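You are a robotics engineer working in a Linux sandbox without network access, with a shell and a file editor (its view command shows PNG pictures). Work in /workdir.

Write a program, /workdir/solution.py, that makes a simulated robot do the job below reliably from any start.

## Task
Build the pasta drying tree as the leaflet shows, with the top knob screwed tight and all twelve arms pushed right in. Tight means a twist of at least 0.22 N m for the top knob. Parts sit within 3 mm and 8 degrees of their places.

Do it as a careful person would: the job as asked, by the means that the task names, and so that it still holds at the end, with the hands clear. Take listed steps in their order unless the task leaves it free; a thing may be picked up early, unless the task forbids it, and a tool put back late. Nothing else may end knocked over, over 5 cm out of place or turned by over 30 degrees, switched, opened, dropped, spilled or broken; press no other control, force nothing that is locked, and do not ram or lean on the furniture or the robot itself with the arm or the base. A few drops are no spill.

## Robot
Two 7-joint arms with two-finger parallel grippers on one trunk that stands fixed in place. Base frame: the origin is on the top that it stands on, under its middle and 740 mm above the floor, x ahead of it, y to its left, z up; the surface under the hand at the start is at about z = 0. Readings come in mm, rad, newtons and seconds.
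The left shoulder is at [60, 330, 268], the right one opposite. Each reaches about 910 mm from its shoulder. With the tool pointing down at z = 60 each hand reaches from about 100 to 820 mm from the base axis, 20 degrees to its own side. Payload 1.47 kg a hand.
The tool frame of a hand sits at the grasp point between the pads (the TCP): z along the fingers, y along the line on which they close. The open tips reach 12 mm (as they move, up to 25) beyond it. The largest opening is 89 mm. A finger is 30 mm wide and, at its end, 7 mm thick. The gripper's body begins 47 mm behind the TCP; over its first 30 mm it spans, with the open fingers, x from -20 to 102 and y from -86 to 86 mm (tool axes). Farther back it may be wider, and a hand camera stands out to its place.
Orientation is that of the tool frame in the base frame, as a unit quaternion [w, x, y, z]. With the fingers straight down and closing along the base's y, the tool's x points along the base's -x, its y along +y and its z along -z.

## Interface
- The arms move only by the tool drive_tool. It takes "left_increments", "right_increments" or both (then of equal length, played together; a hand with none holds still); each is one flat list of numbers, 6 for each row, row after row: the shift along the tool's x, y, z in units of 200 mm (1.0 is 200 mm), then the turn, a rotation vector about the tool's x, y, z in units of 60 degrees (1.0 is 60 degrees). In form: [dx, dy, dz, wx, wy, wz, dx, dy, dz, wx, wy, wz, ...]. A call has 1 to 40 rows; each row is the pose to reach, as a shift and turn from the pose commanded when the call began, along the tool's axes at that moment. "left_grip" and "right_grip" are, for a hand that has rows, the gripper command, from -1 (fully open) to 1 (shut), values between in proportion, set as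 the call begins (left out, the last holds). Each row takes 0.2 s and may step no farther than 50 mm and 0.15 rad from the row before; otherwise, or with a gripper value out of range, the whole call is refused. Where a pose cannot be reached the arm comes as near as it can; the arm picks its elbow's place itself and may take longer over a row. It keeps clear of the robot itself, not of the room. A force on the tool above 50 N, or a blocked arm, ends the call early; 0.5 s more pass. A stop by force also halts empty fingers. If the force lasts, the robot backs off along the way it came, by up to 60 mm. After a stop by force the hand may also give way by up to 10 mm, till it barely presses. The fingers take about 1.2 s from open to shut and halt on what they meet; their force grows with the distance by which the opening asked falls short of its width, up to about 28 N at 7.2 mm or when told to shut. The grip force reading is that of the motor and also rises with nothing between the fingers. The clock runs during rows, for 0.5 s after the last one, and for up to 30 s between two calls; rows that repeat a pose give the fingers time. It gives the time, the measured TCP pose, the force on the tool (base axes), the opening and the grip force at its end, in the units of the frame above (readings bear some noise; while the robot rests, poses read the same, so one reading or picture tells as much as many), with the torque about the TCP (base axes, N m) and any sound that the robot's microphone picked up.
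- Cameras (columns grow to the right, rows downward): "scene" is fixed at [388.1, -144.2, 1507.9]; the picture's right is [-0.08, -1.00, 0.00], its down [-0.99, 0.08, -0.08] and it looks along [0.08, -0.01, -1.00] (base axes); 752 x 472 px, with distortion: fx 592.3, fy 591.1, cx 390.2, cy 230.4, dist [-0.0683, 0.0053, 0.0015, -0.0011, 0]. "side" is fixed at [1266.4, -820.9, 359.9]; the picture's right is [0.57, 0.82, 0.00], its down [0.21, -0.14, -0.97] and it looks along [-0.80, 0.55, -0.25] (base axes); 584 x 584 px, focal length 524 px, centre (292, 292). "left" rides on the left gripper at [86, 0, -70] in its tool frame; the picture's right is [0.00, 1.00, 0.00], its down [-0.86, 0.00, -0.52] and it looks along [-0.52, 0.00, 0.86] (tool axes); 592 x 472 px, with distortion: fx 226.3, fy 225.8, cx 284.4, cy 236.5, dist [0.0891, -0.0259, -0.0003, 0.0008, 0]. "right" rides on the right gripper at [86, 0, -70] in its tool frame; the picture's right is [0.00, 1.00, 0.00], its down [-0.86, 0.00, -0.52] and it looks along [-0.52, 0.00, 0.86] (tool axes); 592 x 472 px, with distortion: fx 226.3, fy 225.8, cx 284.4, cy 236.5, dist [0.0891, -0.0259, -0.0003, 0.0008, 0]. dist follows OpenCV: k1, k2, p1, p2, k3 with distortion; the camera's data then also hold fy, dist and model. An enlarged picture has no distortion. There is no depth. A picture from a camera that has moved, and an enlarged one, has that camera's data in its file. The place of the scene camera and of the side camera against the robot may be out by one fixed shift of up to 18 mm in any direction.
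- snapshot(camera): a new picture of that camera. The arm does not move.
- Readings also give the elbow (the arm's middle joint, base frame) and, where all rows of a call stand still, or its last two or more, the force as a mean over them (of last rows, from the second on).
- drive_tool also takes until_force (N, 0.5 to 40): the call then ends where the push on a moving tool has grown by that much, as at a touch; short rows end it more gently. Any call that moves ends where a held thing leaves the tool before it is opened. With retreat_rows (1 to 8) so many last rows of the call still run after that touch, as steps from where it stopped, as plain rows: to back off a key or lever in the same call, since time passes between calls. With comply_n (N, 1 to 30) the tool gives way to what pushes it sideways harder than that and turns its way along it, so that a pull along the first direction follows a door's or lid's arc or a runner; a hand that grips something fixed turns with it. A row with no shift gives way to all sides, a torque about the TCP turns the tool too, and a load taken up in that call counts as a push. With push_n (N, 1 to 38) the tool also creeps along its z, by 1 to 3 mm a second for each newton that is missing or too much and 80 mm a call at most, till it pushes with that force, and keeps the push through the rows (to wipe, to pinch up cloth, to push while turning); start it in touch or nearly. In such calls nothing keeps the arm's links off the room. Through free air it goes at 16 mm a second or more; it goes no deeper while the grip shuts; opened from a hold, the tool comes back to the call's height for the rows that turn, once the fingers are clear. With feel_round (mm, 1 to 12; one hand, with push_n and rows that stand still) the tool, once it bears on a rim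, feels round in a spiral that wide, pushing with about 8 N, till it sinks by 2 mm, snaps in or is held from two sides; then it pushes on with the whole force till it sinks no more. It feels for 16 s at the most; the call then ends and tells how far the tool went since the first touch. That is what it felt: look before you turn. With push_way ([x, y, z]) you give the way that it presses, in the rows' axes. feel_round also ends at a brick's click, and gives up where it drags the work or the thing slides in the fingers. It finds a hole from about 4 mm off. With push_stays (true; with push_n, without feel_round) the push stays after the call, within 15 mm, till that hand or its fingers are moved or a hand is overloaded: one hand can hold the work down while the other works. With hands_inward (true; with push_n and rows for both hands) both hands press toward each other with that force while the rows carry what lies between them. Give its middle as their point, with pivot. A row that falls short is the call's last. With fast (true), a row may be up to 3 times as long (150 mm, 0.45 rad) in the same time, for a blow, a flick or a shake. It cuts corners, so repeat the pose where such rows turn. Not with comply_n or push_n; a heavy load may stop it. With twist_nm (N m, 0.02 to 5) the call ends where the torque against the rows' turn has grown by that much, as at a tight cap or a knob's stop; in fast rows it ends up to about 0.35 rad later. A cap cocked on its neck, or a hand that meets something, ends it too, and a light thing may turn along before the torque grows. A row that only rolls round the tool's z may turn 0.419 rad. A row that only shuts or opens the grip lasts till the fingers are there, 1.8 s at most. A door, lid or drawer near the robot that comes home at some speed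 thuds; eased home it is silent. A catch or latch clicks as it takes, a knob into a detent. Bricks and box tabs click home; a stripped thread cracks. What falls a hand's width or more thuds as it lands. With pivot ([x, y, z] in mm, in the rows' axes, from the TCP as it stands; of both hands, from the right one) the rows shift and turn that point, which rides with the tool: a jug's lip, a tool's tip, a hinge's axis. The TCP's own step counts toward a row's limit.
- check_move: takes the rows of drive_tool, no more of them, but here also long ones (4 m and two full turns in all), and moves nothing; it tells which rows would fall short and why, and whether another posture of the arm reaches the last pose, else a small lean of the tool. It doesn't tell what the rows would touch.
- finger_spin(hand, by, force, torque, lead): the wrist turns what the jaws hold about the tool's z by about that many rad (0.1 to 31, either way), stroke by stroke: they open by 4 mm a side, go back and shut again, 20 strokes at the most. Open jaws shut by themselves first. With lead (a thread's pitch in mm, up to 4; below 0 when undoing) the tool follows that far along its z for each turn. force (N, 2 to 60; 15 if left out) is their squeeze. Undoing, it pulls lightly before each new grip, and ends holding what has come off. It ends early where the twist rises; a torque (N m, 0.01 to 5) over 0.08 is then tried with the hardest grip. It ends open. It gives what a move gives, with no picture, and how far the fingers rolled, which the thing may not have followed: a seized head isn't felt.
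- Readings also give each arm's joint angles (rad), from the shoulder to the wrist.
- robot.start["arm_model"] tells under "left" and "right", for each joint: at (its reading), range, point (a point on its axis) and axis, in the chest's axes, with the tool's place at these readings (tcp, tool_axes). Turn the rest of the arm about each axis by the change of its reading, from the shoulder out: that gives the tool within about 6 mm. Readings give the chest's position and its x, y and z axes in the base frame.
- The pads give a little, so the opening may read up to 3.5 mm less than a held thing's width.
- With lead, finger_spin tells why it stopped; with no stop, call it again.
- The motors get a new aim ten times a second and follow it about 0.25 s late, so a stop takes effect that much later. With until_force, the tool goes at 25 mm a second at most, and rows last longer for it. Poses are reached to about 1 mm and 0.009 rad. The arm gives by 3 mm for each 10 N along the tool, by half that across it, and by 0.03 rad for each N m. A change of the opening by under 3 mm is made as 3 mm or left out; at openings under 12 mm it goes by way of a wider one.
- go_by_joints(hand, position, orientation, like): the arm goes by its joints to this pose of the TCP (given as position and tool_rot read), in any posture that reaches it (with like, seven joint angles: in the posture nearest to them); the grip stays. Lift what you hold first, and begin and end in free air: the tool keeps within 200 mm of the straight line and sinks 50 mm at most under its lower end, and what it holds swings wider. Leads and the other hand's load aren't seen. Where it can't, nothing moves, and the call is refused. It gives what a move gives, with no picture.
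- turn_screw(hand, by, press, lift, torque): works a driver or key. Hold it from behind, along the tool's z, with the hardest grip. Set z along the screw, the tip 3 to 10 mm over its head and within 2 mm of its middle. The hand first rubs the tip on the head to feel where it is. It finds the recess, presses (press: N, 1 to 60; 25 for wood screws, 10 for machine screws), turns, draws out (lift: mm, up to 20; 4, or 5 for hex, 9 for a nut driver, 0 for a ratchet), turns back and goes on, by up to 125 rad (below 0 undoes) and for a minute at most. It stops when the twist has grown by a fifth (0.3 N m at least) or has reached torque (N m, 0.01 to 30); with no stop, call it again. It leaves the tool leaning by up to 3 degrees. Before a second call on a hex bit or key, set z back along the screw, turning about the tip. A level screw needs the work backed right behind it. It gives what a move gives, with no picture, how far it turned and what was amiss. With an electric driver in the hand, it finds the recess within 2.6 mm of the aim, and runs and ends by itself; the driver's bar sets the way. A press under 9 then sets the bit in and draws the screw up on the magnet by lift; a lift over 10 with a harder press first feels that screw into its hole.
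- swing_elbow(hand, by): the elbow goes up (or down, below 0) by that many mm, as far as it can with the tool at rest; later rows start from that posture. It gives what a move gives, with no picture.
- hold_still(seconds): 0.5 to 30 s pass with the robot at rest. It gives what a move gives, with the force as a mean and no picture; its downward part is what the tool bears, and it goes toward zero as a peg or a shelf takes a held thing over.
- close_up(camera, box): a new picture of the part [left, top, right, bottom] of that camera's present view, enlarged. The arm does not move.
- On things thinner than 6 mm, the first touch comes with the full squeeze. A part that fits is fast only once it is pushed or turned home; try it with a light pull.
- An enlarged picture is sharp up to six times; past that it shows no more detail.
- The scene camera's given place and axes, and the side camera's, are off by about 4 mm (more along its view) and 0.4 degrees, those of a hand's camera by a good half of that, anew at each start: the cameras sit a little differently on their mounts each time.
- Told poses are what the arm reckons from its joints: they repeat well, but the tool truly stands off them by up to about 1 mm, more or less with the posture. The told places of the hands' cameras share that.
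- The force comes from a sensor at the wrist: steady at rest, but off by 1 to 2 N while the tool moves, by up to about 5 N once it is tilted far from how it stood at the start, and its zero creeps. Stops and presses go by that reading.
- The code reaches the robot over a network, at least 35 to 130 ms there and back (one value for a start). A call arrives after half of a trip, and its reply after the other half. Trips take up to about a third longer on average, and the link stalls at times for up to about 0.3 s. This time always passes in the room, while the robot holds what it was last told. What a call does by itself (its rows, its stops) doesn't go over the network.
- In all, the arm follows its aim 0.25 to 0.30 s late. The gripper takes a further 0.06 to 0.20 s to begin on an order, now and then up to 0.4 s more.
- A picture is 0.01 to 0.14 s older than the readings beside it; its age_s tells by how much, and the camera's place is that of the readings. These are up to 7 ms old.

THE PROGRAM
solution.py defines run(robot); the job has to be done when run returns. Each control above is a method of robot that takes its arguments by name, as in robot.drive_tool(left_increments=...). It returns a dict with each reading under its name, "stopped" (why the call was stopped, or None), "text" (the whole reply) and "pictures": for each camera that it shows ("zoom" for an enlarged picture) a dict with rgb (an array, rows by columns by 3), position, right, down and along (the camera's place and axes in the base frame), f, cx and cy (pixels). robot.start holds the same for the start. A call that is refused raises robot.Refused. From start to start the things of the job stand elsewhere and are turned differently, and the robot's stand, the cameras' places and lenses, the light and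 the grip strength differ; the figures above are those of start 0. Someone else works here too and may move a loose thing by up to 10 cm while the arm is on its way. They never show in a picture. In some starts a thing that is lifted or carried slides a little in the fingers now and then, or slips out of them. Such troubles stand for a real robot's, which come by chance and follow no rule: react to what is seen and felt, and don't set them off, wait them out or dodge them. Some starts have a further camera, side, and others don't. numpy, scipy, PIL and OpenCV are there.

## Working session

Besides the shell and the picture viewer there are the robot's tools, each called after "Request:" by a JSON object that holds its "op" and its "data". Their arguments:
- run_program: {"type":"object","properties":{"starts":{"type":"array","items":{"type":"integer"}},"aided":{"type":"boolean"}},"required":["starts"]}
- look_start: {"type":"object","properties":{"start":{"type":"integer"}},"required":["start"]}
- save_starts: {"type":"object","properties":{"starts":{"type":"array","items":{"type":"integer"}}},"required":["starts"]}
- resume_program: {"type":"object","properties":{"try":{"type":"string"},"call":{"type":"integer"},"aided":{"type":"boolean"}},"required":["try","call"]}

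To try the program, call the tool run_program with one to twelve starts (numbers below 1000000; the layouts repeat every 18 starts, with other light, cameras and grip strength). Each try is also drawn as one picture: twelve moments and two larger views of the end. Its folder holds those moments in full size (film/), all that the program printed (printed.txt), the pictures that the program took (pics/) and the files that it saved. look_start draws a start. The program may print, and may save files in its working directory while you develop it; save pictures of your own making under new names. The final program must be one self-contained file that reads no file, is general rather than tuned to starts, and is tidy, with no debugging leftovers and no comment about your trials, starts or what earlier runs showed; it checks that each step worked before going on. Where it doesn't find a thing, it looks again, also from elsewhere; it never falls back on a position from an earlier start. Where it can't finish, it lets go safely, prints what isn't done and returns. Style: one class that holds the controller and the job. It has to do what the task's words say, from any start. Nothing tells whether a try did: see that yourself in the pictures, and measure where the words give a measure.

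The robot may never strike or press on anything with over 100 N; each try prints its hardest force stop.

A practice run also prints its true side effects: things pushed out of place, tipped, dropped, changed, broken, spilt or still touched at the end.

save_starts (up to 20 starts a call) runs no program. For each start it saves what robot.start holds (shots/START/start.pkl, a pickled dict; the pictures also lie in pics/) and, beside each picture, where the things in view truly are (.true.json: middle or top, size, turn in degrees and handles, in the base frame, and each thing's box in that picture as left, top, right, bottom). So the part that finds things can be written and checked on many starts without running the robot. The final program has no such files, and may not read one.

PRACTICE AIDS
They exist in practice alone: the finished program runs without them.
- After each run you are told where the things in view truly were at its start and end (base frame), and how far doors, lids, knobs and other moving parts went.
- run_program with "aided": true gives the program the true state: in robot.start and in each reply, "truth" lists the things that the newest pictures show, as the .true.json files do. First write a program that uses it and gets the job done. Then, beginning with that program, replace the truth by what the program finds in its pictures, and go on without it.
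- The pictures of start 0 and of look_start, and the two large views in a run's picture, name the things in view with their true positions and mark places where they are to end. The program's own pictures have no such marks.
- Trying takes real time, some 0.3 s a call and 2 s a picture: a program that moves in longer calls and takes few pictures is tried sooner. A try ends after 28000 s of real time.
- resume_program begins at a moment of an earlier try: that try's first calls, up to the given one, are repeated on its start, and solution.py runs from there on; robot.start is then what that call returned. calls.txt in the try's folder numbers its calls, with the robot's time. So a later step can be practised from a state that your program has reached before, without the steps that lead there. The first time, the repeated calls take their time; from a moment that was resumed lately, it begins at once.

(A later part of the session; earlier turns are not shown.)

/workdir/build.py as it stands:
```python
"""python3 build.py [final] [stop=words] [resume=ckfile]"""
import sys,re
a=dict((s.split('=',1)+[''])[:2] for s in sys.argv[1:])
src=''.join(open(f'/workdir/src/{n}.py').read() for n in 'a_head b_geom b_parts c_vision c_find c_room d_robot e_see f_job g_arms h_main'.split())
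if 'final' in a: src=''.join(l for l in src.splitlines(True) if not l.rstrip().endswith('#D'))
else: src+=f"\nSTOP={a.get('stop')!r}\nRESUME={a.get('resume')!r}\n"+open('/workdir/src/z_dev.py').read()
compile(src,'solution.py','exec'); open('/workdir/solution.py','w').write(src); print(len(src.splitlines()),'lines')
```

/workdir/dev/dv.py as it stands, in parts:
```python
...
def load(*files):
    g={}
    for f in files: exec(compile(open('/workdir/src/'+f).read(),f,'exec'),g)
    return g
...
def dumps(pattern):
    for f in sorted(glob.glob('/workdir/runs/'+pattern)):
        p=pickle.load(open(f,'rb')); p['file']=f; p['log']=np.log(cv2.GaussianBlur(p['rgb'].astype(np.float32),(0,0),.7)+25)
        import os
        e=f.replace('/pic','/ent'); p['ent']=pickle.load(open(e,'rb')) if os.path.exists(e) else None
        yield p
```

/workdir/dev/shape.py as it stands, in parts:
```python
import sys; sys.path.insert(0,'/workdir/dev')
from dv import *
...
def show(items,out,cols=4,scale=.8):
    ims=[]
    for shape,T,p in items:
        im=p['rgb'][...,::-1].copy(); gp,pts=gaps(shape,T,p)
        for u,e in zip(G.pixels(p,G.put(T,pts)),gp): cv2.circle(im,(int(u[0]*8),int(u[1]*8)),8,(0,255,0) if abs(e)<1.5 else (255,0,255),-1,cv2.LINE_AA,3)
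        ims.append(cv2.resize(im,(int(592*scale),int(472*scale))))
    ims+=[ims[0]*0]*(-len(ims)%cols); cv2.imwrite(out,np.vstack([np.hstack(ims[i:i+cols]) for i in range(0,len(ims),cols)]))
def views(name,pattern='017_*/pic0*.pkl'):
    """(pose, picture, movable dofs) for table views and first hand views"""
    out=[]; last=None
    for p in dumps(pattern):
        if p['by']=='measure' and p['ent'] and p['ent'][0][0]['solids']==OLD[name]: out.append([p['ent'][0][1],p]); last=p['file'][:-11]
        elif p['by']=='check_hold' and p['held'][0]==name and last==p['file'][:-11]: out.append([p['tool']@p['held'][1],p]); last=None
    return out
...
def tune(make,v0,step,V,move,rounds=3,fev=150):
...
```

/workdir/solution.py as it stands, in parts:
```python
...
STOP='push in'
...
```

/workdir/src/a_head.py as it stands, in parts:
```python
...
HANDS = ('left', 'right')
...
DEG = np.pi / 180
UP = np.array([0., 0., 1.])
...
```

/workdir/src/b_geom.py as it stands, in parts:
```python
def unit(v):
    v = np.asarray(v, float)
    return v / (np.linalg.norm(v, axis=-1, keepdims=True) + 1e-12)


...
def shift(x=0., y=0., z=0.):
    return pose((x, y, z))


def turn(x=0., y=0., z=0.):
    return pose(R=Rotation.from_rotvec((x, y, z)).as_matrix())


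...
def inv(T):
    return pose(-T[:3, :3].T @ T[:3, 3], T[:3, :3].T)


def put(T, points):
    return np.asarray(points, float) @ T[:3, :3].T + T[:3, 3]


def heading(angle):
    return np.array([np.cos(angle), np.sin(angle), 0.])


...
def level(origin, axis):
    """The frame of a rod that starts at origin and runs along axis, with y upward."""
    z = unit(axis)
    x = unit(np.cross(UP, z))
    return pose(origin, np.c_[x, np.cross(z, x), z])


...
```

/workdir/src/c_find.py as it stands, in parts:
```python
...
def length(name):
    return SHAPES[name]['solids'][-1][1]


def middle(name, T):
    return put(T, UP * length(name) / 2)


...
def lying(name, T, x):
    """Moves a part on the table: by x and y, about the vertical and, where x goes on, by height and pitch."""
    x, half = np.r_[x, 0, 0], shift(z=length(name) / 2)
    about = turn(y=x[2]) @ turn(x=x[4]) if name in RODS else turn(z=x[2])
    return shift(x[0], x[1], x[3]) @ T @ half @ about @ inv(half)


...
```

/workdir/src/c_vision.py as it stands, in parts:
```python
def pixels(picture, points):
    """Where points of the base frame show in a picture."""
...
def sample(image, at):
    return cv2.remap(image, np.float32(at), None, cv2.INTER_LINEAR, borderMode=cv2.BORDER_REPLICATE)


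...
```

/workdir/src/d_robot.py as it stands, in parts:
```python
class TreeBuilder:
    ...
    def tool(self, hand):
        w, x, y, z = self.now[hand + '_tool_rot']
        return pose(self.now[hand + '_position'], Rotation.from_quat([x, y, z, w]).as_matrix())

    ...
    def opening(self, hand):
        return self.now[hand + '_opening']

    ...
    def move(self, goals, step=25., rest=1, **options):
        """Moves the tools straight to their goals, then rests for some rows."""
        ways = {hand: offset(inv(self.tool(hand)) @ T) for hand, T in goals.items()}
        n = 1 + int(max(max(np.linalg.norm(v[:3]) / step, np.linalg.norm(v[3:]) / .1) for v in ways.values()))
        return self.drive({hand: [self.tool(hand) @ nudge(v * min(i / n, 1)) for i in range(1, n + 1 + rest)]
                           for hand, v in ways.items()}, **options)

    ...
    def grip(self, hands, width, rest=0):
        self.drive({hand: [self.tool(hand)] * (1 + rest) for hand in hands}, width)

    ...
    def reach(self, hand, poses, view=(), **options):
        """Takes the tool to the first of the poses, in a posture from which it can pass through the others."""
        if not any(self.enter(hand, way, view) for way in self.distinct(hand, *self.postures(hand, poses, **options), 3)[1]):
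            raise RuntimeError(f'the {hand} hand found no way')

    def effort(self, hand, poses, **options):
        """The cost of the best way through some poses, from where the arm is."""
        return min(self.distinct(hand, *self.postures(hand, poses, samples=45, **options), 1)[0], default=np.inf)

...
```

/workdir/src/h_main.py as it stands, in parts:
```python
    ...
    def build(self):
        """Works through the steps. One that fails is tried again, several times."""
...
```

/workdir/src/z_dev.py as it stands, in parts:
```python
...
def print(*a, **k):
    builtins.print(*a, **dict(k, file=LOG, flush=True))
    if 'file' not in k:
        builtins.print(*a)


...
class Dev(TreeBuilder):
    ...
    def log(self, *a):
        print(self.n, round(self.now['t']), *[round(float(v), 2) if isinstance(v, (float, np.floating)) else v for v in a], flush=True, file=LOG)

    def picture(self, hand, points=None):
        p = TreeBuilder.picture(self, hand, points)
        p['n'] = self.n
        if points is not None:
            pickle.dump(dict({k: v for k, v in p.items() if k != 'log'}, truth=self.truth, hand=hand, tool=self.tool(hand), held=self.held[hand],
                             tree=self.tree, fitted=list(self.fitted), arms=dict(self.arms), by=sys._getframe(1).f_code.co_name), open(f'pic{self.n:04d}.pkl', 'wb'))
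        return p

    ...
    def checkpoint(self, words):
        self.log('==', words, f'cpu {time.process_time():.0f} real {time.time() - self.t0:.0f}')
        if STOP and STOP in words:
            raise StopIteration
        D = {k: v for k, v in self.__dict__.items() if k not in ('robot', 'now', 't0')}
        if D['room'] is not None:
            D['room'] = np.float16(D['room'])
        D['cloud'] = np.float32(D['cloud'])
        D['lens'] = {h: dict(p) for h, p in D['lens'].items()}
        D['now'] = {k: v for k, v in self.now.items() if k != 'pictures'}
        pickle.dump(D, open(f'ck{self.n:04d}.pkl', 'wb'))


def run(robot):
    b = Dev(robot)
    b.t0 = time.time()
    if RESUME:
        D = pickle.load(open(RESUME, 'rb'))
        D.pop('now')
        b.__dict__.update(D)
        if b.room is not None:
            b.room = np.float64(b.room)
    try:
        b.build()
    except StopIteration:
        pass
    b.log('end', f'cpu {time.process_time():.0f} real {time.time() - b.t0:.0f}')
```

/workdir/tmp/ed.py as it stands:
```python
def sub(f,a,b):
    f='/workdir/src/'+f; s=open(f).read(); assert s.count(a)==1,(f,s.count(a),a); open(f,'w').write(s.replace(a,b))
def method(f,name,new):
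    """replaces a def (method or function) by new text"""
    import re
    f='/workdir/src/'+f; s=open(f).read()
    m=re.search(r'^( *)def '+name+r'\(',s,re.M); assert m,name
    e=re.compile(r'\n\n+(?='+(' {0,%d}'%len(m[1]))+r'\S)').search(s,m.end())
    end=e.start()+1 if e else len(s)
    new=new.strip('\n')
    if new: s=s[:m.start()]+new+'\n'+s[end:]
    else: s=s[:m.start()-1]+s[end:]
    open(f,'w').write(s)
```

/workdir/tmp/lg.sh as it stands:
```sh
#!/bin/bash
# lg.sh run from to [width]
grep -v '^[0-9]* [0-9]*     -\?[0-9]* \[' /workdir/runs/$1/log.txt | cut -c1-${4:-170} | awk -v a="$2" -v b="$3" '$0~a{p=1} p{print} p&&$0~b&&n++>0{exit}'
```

View /workdir/tmp/m.png

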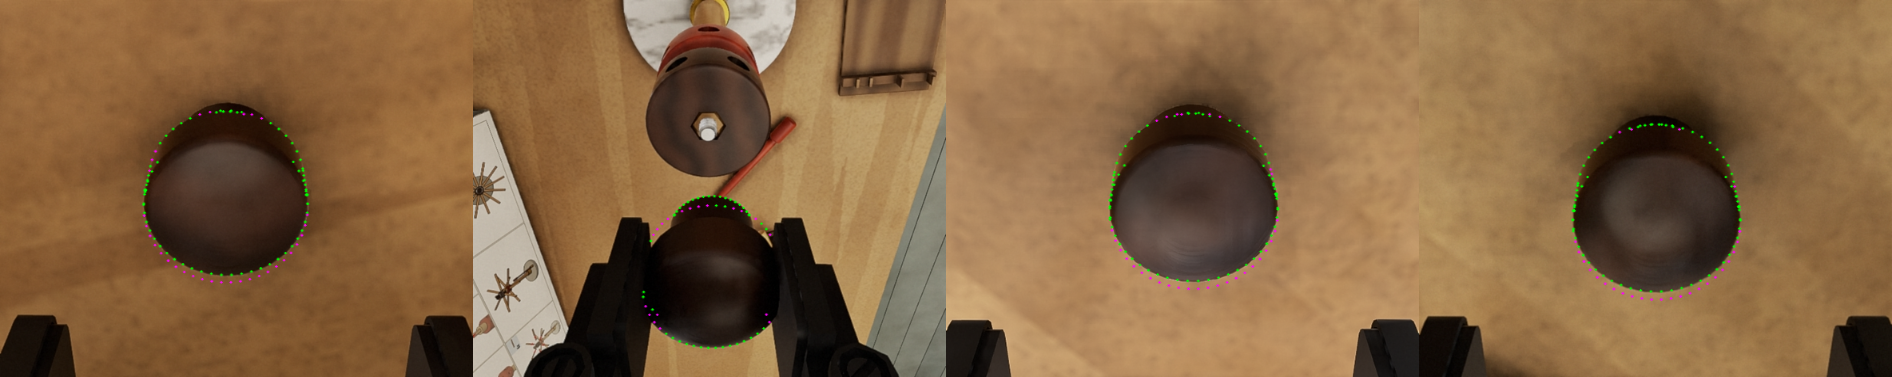

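```bash
cd /workdir; tail -5 runs/017_start40/log.txt | cut -c1-150; python3 - <<'EOF'
import sys; sys.path.insert(0,'/workdir/tmp')
from ed import *
sub('z_dev.py',"""        if STOP and STOP in words:
            raise StopIteration
""","")
sub('z_dev.py',"""        pickle.dump(D, open(f'ck{self.n:04d}.pkl', 'wb'))
""","""        pickle.dump(D, open(f'ck{self.n:04d}.pkl', 'wb'))
        if STOP and STOP in words:
            raise StopIteration
""")
sub('z_dev.py',"        b.build()\n","        script(b) if 'script' in globals() else b.build()\n")
s=open('/workdir/build.py').read()
s=s.replace("compile(src","if 'script' in a: src+='\\n'+open(a['script']).read()\ncompile(src"); open('/workdir/build.py','w').write(s)
EOF
cat > tmp/s1.py <<'EOF'
def script(b):
    b.held = dict.fromkeys(HANDS); b.tight = True
    b.grip(['right'], 90)
    for z, n in ((302, 0), (250, 1)):
        opts = []
        target = put(b.tree, z * UP)
        for a in np.arange(12) * 30 * DEG:
          for s in (1, -1):
            E = level(target - 190 * heading(a), heading(a)) @ turn(z=np.pi * (s > 0))
            T = E @ inv(b.mount['right'])
            opts.append((b.effort('right', [T]), T))
        c, T = min(opts, key=lambda o: o[0]); b.log(c)
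        b.reach('right', [T]); b.move({'right': T}, rest=2)
        b.picture('right', put(b.tree, [(x, y, z + h) for x in (-22, 22) for y in (-22, 22) for h in ((-22, 22), (-45, 45))[n]]))
EOF
python3 build.py resume=/workdir/runs/017_start40/ck0284.pkl script=tmp/s1.py; tail -1 runs/017_start40/calls.txt
```

```text
339 550     0.05 -1.8 320.6
340 552     0.22 -1.78 320.6
341 553     0.36 -1.77 320.6
343 556 == push in 12 arms cpu 67 real 679
343 556 end cpu 67 real 679
1810 lines
343 556.1 s drive_tool
```

Request:
{"op": "resume_program", "data": {"try": "017_start40", "call": 343, "aided": true}}

```text
start 40: the program ran to its end; ended at 566 s after 9 calls; force stops 0; side effects: none; picture: runs/018_start40/film.png
truly, at the start (base frame, mm): marble foot middle [348.0, -279.0, 22.0], turned 6.0 degrees; beech post middle [437.0, -50.0, 30.0], turned 51.0 degrees; noodle wand middle [417.0, -102.0, 21.0], turned 51.0 degrees; beech spacer middle [211.0, -90.0, 10.0], turned -163.0 degrees; cherry hub middle [500.0, -369.0, 14.0], turned -143.0 degrees; drying arm middle [713.0, -340.0, 22.0], turned 138.0 degrees; drying arm middle [689.0, -367.0, 22.0], turned 138.0 degrees; drying arm middle [665.0, -394.0, 22.0], turned 138.0 degrees; drying arm middle [641.0, -421.0, 22.0], turned 138.0 degrees; drying arm middle [617.0, -448.0, 22.0], turned 138.0 degrees; drying arm middle [593.0, -475.0, 22.0], turned 138.0 degrees; walnut hub middle [610.0, -211.0, 14.0], turned 118.0 degrees; drying arm middle [288.0, 123.0, 22.0], turned 115.0 degrees; drying arm middle [255.0, 108.0, 22.0], turned 115.0 degrees; drying arm middle [221.0, 93.0, 22.0], turned 115.0 degrees; drying arm middle [188.0, 78.0, 22.0], turned 115.0 degrees
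truly, at the end (base frame, mm): marble foot middle [348.0, -279.0, 22.0], turned 6.0 degrees; beech post middle [348.0, -279.0, 157.0], turned -114.0 degrees; noodle wand middle [405.0, -304.0, 108.0], turned 73.0 degrees; beech spacer middle [349.0, -279.0, 247.0], turned -97.0 degrees; cherry hub middle [348.0, -279.0, 223.0], turned -175.0 degrees; drying arm middle [713.0, -340.0, 22.0], turned 138.0 degrees; drying arm middle [689.0, -367.0, 22.0], turned 138.0 degrees; drying arm middle [665.0, -394.0, 22.0], turned 138.0 degrees; drying arm middle [641.0, -421.0, 22.0], turned 138.0 degrees; drying arm middle [617.0, -448.0, 22.0], turned 138.0 degrees; drying arm middle [593.0, -475.0, 22.0], turned 138.0 degrees; walnut hub middle [348.0, -279.0, 271.0], turned 66.0 degrees; drying arm middle [288.0, 123.0, 22.0], turned 115.0 degrees; drying arm middle [255.0, 108.0, 22.0], turned 115.0 degrees; drying arm middle [221.0, 93.0, 22.0], turned 115.0 degrees; drying arm middle [188.0, 78.0, 22.0], turned 115.0 degrees
```

```bash
cd /workdir; python3 - <<'EOF'
import sys; sys.path.insert(0,'/workdir/dev')
from shape import *
ims=[]
for p,z0,half in zip(dumps('018_start40/pic0*.pkl'),(302,250),(22,45)):
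    c=p['tree'][:3,3]; eye=p['eye'][:3,3]; x=G.unit(np.cross(c-eye,G.UP))
    N=880; u=np.linspace(-half,half,N); P=c+u[None,:,None]*x+(z0-u)[:,None,None]*G.UP
    im=G.sample(p['rgb'],G.pixels(p,P))[...,::-1].copy(); im=np.uint8(255*(im/255.)**.6)
    for k in range(-45,46,5):
        q=int((k+half)/(2*half)*N); cv2.line(im,(q,0),(q,14),(0,255,0)); cv2.putText(im,str(k),(q-8,28),0,.45,(0,255,0))
    for z in range(205,330,5):
        q=int((z0-z+half)/(2*half)*N); cv2.line(im,(0,q),(N,q),(0,200,0)); cv2.putText(im,str(z),(2,q-2),0,.45,(0,255,0))
    ims.append(im)
cv2.imwrite('/workdir/tmp/m.png',np.hstack(ims))
EOF
```

```text
(no output)
```

View /workdir/tmp/m.png

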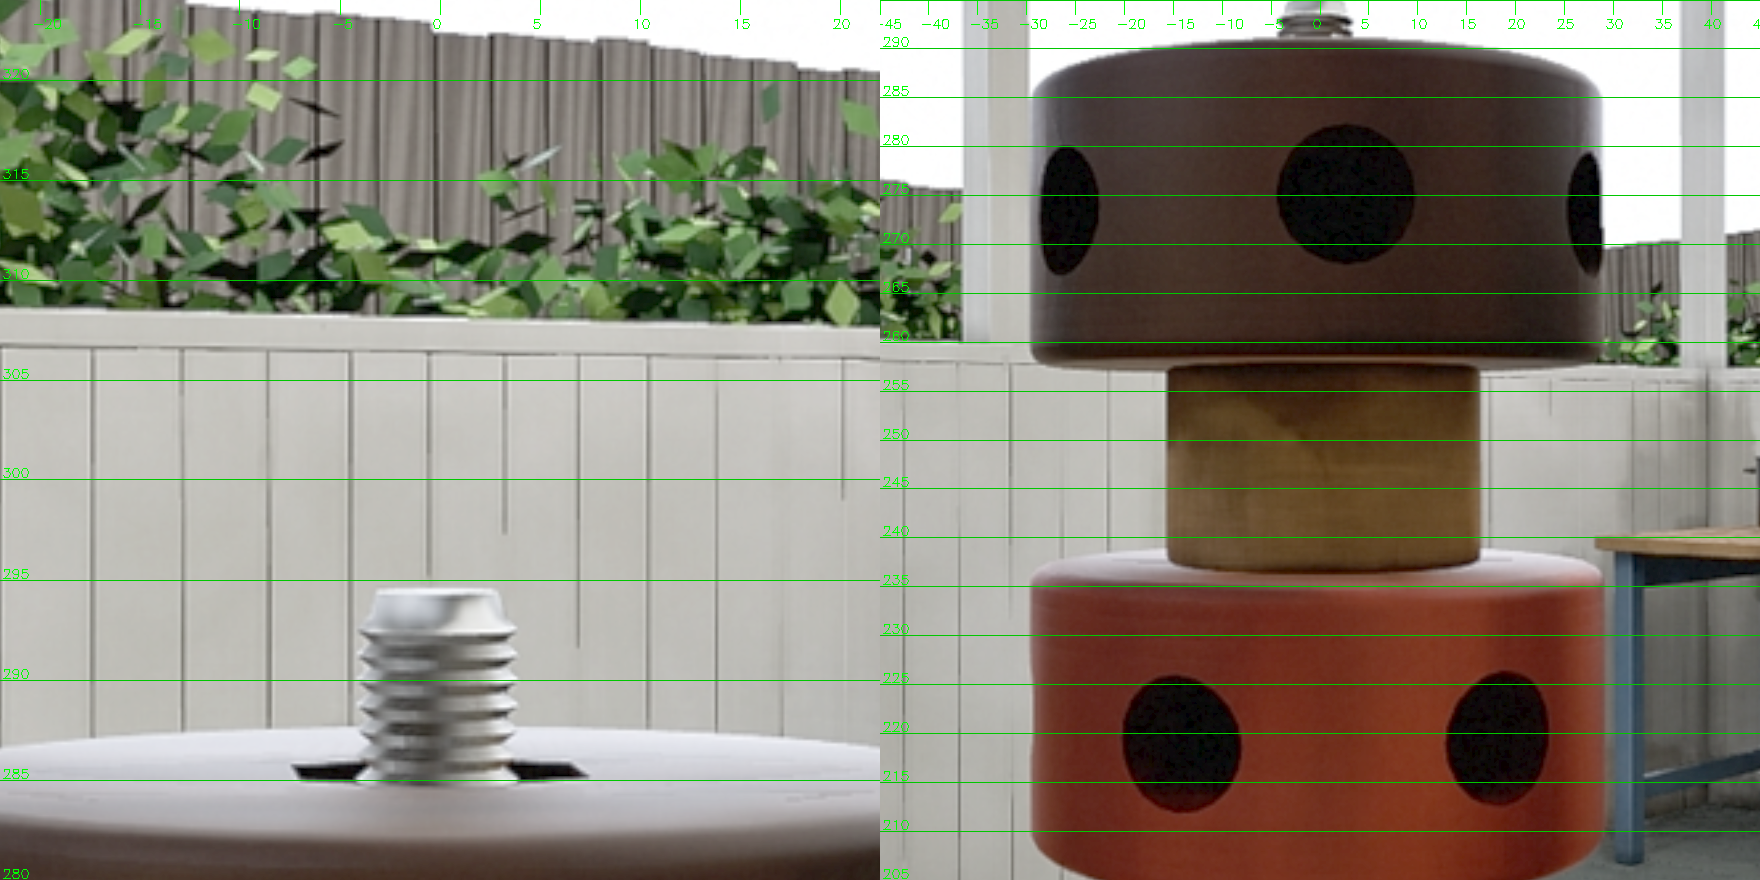

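```bash
cd /workdir; python3 - <<'EOF'
import cv2,numpy as np
a=cv2.imread('/workdir/runs/017_start40/film.png'); b=cv2.imread('/workdir/runs/018_start40/film.png'); print(a.shape,b.shape)
h=a.shape[0]
cv2.imwrite('/workdir/tmp/m.png',np.vstack([a[int(h*.6):],b[int(b.shape[0]*.6):]]))
EOF
```

```text
(1000, 1280, 3) (1000, 1280, 3)
```

View /workdir/tmp/m.png

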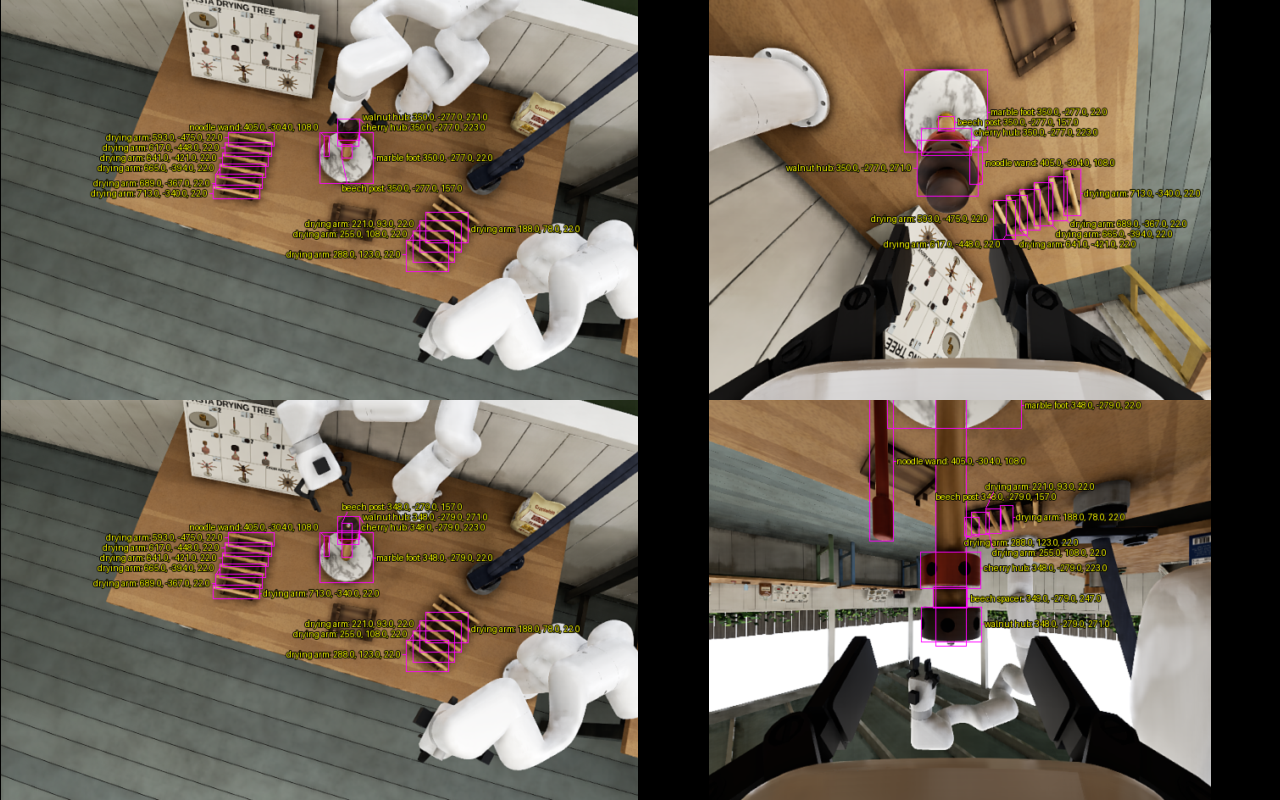

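```bash
cd /workdir; cat > tmp/s1.py <<'EOF'
def script(b):
    b.held['right'] = pickle.load(open('/workdir/runs/017_start43/pic0192.pkl', 'rb'))['held']
    b.move({'right': shift(0, 200, 0) @ b.tool('right')})
    K = b.tool('right') @ b.held['right'][1]
    b.log(K.tolist(), b.opening('right'))
    opts = []
    target = put(K, 15 * UP)
    for side in (1, -1):
      for s in (1, -1):
        d = side * b.tool('right')[:3, 0]
        T = level(target - 230 * d, d) @ turn(z=np.pi * (s > 0)) @ inv(b.mount['left'])
        opts.append((b.effort('left', [T]), T))
    c, T = min(opts, key=lambda o: o[0]); b.log(c)
    b.make_way = lambda *a: 0
    b.reach('left', [T]); b.move({'left': T}, rest=2)
    b.tree = K
    b.picture('left', put(K, [(x, y, h) for x in (-22, 22) for y in (-22, 22) for h in (-5, 40)]))
EOF
python3 build.py resume=/workdir/runs/017_start43/ck0171.pkl script=tmp/s1.py
```

```text
1813 lines
```

Request:
{"op": "resume_program", "data": {"try": "017_start43", "call": 192}}

```text
start 43: the program ran to its end; ended at 299 s after 7 calls; force stops 0; side effects: pt knob is still touched; picture: runs/019_start43/film.png
truly, at the start (base frame, mm): marble foot middle [330.0, -315.0, 22.0], turned -53.0 degrees; beech post middle [422.0, -102.0, 30.0], turned 35.0 degrees; noodle wand middle [389.0, -146.0, 21.0], turned 35.0 degrees; beech spacer middle [250.0, -83.0, 10.0], turned -44.0 degrees; cherry hub middle [430.0, -461.0, 14.0], turned 122.0 degrees; drying arm middle [705.0, -369.0, 22.0], turned 118.0 degrees; drying arm middle [674.0, -386.0, 22.0], turned 118.0 degrees; drying arm middle [641.0, -404.0, 22.0], turned 118.0 degrees; drying arm middle [609.0, -420.0, 22.0], turned 118.0 degrees; drying arm middle [577.0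, -437.0, 22.0], turned 118.0 degrees; drying arm middle [545.0, -454.0, 22.0], turned 118.0 degrees; walnut hub middle [551.0, -280.0, 14.0], turned 179.0 degrees; drying arm middle [301.0, 127.0, 22.0], turned 124.0 degrees; drying arm middle [271.0, 107.0, 22.0], turned 124.0 degrees; drying arm middle [240.0, 87.0, 22.0], turned 124.0 degrees; drying arm middle [210.0, 67.0, 22.0], turned 124.0 degrees
truly, at the end (base frame, mm): marble foot middle [330.0, -315.0, 22.0], turned -53.0 degrees; beech post middle [330.0, -315.0, 157.0], turned 129.0 degrees; noodle wand middle [338.0, -377.0, 108.0], turned 119.0 degrees; beech spacer middle [331.0, -315.0, 247.0], turned -155.0 degrees; cherry hub middle [330.0, -315.0, 223.0], turned 129.0 degrees; drying arm middle [705.0, -369.0, 22.0], turned 118.0 degrees; drying arm middle [674.0, -386.0, 22.0], turned 118.0 degrees; drying arm middle [641.0, -404.0, 22.0], turned 118.0 degrees; drying arm middle [609.0, -420.0, 22.0], turned 118.0 degrees; drying arm middle [577.0, -437.0, 22.0], turned 118.0 degrees; drying arm middle [545.0, -454.0, 22.0], turned 118.0 degrees; walnut hub middle [330.0, -315.0, 271.0], turned -171.0 degrees; drying arm middle [301.0, 127.0, 22.0], turned 124.0 degrees; drying arm middle [271.0, 107.0, 22.0], turned 124.0 degrees; drying arm middle [240.0, 87.0, 22.0], turned 124.0 degrees; drying arm middle [210.0, 67.0, 22.0], turned 124.0 degrees
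```

```bash
cd /workdir; python3 - <<'EOF'
import sys; sys.path.insert(0,'/workdir/dev')
from shape import *
for p in dumps('019_start43/pic0*.pkl'):
    c=p['tree'][:3,3]; eye=p['eye'][:3,3]; x=G.unit(np.cross(c-eye,G.UP)); half=24; z0=16
    N=800; u=np.linspace(-half,half,N); P=c+u[None,:,None]*x+(z0-u)[:,None,None]*G.UP
    im=G.sample(p['rgb'],G.pixels(p,P))[...,::-1].copy(); im=np.uint8(255*(im/255.)**.6)
    for k in range(-20,21,5):
        q=int((k+half)/(2*half)*N); cv2.line(im,(q,0),(q,N),(0,200,0)); cv2.putText(im,str(k),(q-8,28),0,.45,(0,255,0))
    for z in range(0,40,5):
        q=int((z0-z+half)/(2*half)*N); cv2.line(im,(0,q),(N,q),(0,200,0)); cv2.putText(im,str(z),(2,q-2),0,.45,(0,255,0))
cv2.imwrite('/workdir/tmp/m.png',im)
EOF
```

```text
(no output)
```

View /workdir/tmp/m.png

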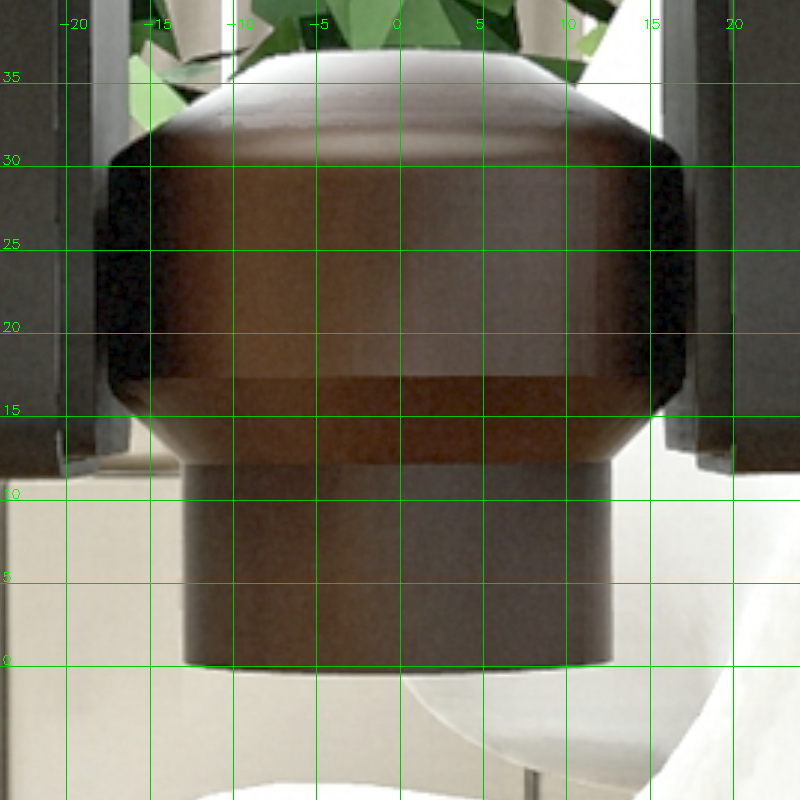

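```bash
cd /workdir; cat > tmp/t2.py <<'EOF'
import sys; sys.path.insert(0,'/workdir/dev')
from shape import *
what=sys.argv[1]
flat=lambda T,p:((lambda x:G.shift(x[0],x[1],0)@T),[2,2])
if what=='knob':
    V=views('knob'); del V[3]
    make=lambda v,p: dict(solids=[(0,v[0],v[1],.4,False),(v[0],v[2],v[3],v[4],False)])
    v=tune(make,[17,13,30.3,17.5,.7],[.5,.3,.5,.3,.4],V,flat,4)
if what=='hub':
    V=views('cherry')
    W=[x for x in dumps('017_*/pic0*.pkl') if x['by']=='check_hold' and x['held'][0]=='walnut']; V+=[[p['tool']@p['held'][1],p] for p in W]
    def make(v,p):
        odd=int(p['ent'][0][0]['holes'][1][0][1,3]>1) if p['by']=='measure' else int(p['held'][0]=='cherry')
        return dict(solids=[(0,28,v[0],v[1],False)],holes=[(G.shift(z=v[5]),v[2],True)]+[(G.level(G.UP*14,G.heading(h*30*G.DEG))@G.shift(z=v[4]),v[3],False) for h in range(odd,12,2)])
    v=tune(make,[29,2,7.2,6.2,28.5,28],[.3,.5,.2,.2,.3,.3],V,lambda T,p:((lambda x:G.shift(x[0],x[1],0)@T@G.turn(z=x[2])),[2,2,.15]),4)
if what=='spacer':
    V=views('spacer'); make=lambda v,p: dict(solids=[(0,v[3],v[0],v[1],False)],holes=[(G.shift(z=v[3]),v[2],False)])
    v=tune(make,[16,.7,8.4,20],[.2,.3,.2,.3],V,flat,3)
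if what in('wand','post'):
    V=[x for x in views(what) if x[1]['by']=='measure']
    for it in V:
        t=[t for t in it[1]['truth'] if what in t['name']][0]; c=G.middle(what,it[0]); print(c,t['centre'],t['tilt'],t['foot_top_z'])
        it[0]=G.level(c*(1,1,0)+G.UP*(21 if what=='wand' else 30),it[0][:3,2]*(1,1,0))@G.shift(z=-G.length(what)/2)
    mv=lambda T,p:((lambda x:G.lying(what,T,x)),[3,3,.02])
    if what=='wand':
        make=lambda v,p: dict(solids=[(0,v[0],v[1],v[2],False),(v[0],v[5],v[3],v[4],False)])
        v=tune(make,[149,5,1,8,2,180],[1,.2,.5,.2,.7,.5],V,mv,4)
    else:
        make=lambda v,p: dict(solids=[(0,25,v[0],v[1],True),(25,v[2],v[3],v[4],False),(v[2],265,7,1.2,True),(265,275,3.8,1,False)])
        v=tune(make,[7.85,1.5,190.5,14,.7],[.2,.5,.5,.2,.4],V,mv,4)
if what=='foot':
    V=views('foot')+[[p['ent'][0][1],p] for p in dumps('017_*/pic0*.pkl') if p['by']=='check_hold' and p['held'][0]=='post']
    make=lambda v,p: dict(solids=[(0,18,v[0],v[1],False),(18,v[2],v[3],v[4],False)],holes=[(G.shift(z=v[2]),v[5],True),(G.shift(62,0,44),v[6],False)])
    v=tune(make,[85,1,44,18.8,1,8.05,5.6],[.3,.5,.3,.2,.5,.2,.3],V,lambda T,p:((lambda x:G.shift(x[0],x[1],0)@T@G.turn(z=x[2])),[2,2,.03]),3)
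if what=='cup':
    V=[[G.shift(z=18-p['ent'][0][1][2,3])@p['ent'][0][1],p] for p in dumps('017_*/pic0*.pkl') if p['by']=='check_hold' and p['held'][0]=='wand'][::2]
    make=lambda v,p: dict(solids=[(0,v[0],v[1],v[2],False)],holes=[(G.shift(z=v[0]),v[3],False)])
    v=tune(make,[26,9,.5,6.3],[.4,.2,.3,.3],V,flat,3)
show([(make(v,p),T,p) for T,p in V[:2]+V[-2:]],f'/workdir/tmp/m_{what}.png',4,.7)
EOF
for w in knob hub spacer wand post foot cup; do (python3 tmp/t2.py $w > tmp/o_$w.txt 2>&1 &) ; done; sleep 100; tail -n 12 tmp/o_*.txt; python3 - <<'EOF'
import cv2,numpy as np
cv2.imwrite('/workdir/tmp/m.png',np.vstack([cv2.imread(f'/workdir/tmp/m_{w}.png') for w in 'knob hub wand cup'.split()]))
EOF
```

```text
==> tmp/o_cup.txt <==
0 0.261 [26.21  9.24 -0.23  6.54]
1 0.195 [26.27  9.29 -0.15  6.57]
2 0.194 [26.3   9.3  -0.06  6.57]

==> tmp/o_foot.txt <==
0 0.25 [84.88  1.45 44.13 18.86  1.37  8.09  5.37]
1 0.227 [84.83  1.43 44.16 18.9   1.66  8.12  5.26]
2 0.226 [84.82  1.43 44.15 18.94  1.7   8.11  5.24]

==> tmp/o_hub.txt <==
0 0.166 [29.04  1.92  7.15  5.94 28.93 28.15]
1 0.153 [29.05  1.94  7.15  5.96 28.91 28.17]
2 0.153 [29.04  1.94  7.16  5.96 28.91 28.17]

==> tmp/o_knob.txt <==
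0 0.216 [15.99 12.97 30.09 17.76  0.92]
1 0.151 [16.   12.95 30.15 17.77  1.02]
2 0.149 [15.96 12.92 30.25 17.77  1.13]
3 0.147 [15.94 12.89 30.33 17.76  1.16]

==> tmp/o_post.txt <==
[ 414.33 -304.27   30.2 ] [413.0, -304.0, 30.0] 90 [15.0, 45.0]
[548.65 -89.89  30.2 ] [550.0, -91.0, 30.0] 90 [15.0, 45.0]
[436.61 -49.7   30.2 ] [437.0, -50.0, 30.0] 90 [15.0, 45.0]
[539.08 -73.57  30.2 ] [539.0, -73.0, 30.0] 90 [15.0, 45.0]
[521.41 -64.13  30.2 ] [522.0, -65.0, 30.0] 90 [15.0, 45.0]
[ 422.81 -101.01   30.2 ] [422.0, -102.0, 30.0] 90 [15.0, 45.0]
[ 587.78 -120.5    30.2 ] [588.0, -121.0, 30.0] 90 [15.0, 45.0]
[506.07 -84.71  29.51] [506.0, -84.0, 30.0] 90 [15.0, 45.0]
0 0.148 [  7.65   2.13 190.34  14.1    1.16]
1 0.136 [  7.65   2.33 190.32  14.13   1.3 ]
2 0.136 [  7.67   2.55 190.43  14.14   1.39]
3 0.137 [  7.73   2.69 190.4   14.16   1.43]

==> tmp/o_spacer.txt <==
0 0.123 [16.    0.78  8.54 20.07]
1 0.113 [16.03  0.95  8.53 20.08]
2 0.112 [16.04  0.98  8.52 20.09]

==> tmp/o_wand.txt <==
[ 559.38 -135.46   20.5 ] [535.0, -116.0, 21.0] 90 [12.0, 30.0]
[ 360.2  -318.12   20.5 ] [359.0, -318.0, 21.0] 90 [12.0, 30.0]
[ 513.78 -135.3    20.5 ] [515.0, -135.0, 21.0] 90 [12.0, 30.0]
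[ 416.98 -101.82   20.5 ] [417.0, -102.0, 21.0] 90 [12.0, 30.0]
[ 479.68 -102.98   20.5 ] [480.0, -103.0, 21.0] 90 [12.0, 30.0]
[ 389.81 -146.03   20.5 ] [389.0, -146.0, 21.0] 90 [12.0, 30.0]
[ 560.52 -169.98   20.5 ] [561.0, -170.0, 21.0] 90 [12.0, 30.0]
[ 474.22 -130.84   20.5 ] [474.0, -131.0, 21.0] 90 [12.0, 30.0]
0 0.166 [148.44   5.02   1.19   7.87   2.62 180.54]
1 0.143 [148.4    4.98   1.27   7.88   2.74 181.32]
2 0.143 [148.37   4.99   1.23   7.89   2.7  182.03]
3 0.142 [148.36   4.99   1.23   7.89   2.7  182.5 ][ WARN:0@0.020] global loadsave.cpp:275 findDecoder imread_('/workdir/tmp/m_hub.png'): can't open/read file: check file path/integrity
Traceback (most recent call last):
  File "<stdin>", line 2, in <module>
ValueError: all the input arrays must have same number of dimensions, but the array at index 0 has 3 dimension(s) and the array at index 1 has 2 dimension(s)
```

View /workdir/tmp/m.png

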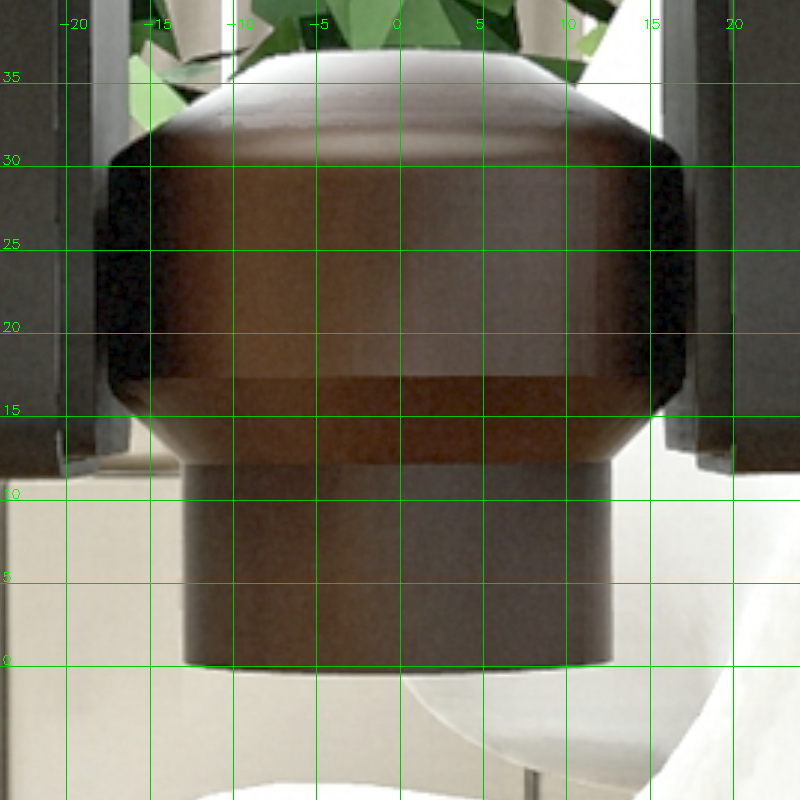

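```bash
cd /workdir; sleep 20; tail -1 tmp/o_hub.txt; python3 - <<'EOF'
import cv2,numpy as np
cv2.imwrite('/workdir/tmp/m.png',np.vstack([cv2.imread(f'/workdir/tmp/m_{w}.png') for w in 'knob hub wand cup'.split()]))
EOF
for s in 36 37 44 40; do tmp/lg.sh 017_start$s 'fit the wand' 'fit the cherry' 135 | grep -v 'stopped in row' | head -9; echo; done
```

```text
3 0.153 [29.04  1.93  7.16  5.95 28.9  28.17]
73 104 == fit the wand cpu 32 real 160
73 104 fetch wand [('right', 3.1)]
79 112 measure wand [ 559.38 -135.46   20.5 ] [-39.56   0.  ] [0.88, 0.68] (0.86, 19.6, -1.3) True
82 118 take right wand [-0.32  0.54 -0.27] 9.9
90 128   hold right wand [-0.03  0.34 -0.02] [-0.19 -0.   -0.  ] [0.42] [-3.59  0.52 -0.32] [-0.41 -5.16  0.  ] [0.92]
90 128   locate right [1.04 0.33 0.13] [ 0.  0. -0.] [0.52 0.9 ]
94 132 seat wand 5.97 31.97 [0.  0.3 0.7]
102 142 seat wand -18.41 7.59 [-0.2  0.5 -0.2]
111 151 seat wand -21.13 4.87 [-0.2  0.5 -0.1]

128 210 == fit the wand cpu 42 real 234
128 210 fetch wand [('left', 11.5), ('right', 3.8)]
134 218 measure wand [ 360.2  -318.12   20.5 ] [86.31  0.  ] [0.87, 0.68] (0.83, 16.9, -1.9) True
137 224 take right wand [-0.02  0.13 -0.02] 9.9
147 239   hold right wand [-0.05 -0.07  0.09] [ 0.04 -0.02  0.  ] [0.86] [ 1.2  -0.05  2.09] [ 0.13 -1.43  0.  ] [0.98]
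147 239   locate right [ 0.56 -0.94  0.1 ] [-0. -0. -0.] [0.53 0.98]
151 244 seat wand -2.48 23.52 [-0.1 -0.7  0.1]
159 252   hold right wand [-0.03 -0.06  0.05] [ 0.09 -0.01  0.  ] [0.94] [ 0.85 -0.06  0.79] [ 0.11 -0.87  0.  ] [0.98]
159 252   locate right [ 0.5  -0.84  0.14] [-0. -0. -0.] [0.53 0.94]

76 105 == fit the wand cpu 28 real 150
76 105 fetch wand [('left', inf), ('right', 1.6)]
81 111 measure wand [ 560.52 -169.98   20.5 ] [132.94   0.  ] [0.96, 0.82] (0.96, 19.9, 0.3) True
84 117 take right wand [-0.12 -0.93  0.16] 10.1
91 126   hold right wand [-0.03 -0.03  0.09] [ 0.01 -0.02  0.  ] [0.88] [1.21 0.02 2.3 ] [ 0.02 -1.43  0.  ] [0.98]
91 126   locate right [ 1.59  0.76 -0.06] [-0.  0. -0.] [0.52 0.98]
95 131 seat wand -1.96 24.04 [0.  0.2 1. ]
103 139   hold right wand [-0.03  0.01  0.06] [-0.01 -0.01  0.  ] [0.96] [0.85 0.05 0.94] [ 0.01 -0.88  0.  ] [1.]
103 139   locate right [ 1.42  0.77 -0.11] [-0.  0. -0.] [0.53 0.96]

130 204 == fit the wand cpu 61 real 267
130 204 fetch wand [('left', 8.0), ('right', 3.4)]
141 222 measure wand [ 416.98 -101.82   20.5 ] [141.1   0. ] [0.91, 0.84] (0.94, 22.6, 0.1) True
144 228 take right wand [ 0.54 -0.73  0.06] 9.9
151 238   hold right wand [ 0.15 -0.15  0.1 ] [0.13 0.01 0.  ] [0.9] [ 1.25 -0.13  1.68] [ 0.21 -1.25  0.  ] [0.98]
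151 238   locate right [ 0.18 -0.59 -0.02] [ 0. -0. -0.] [0.44 0.98]
Could not fit the wand: the tree does not look as it should
151 238 == fit the wand cpu 62 real 293
154 241   hold right wand [-0.01  0.04  0.04] [ 0.05 -0.01  0.  ] [1.] [0.7  0.06 0.41] [ 0.07 -0.7   0.  ] [0.98]
```

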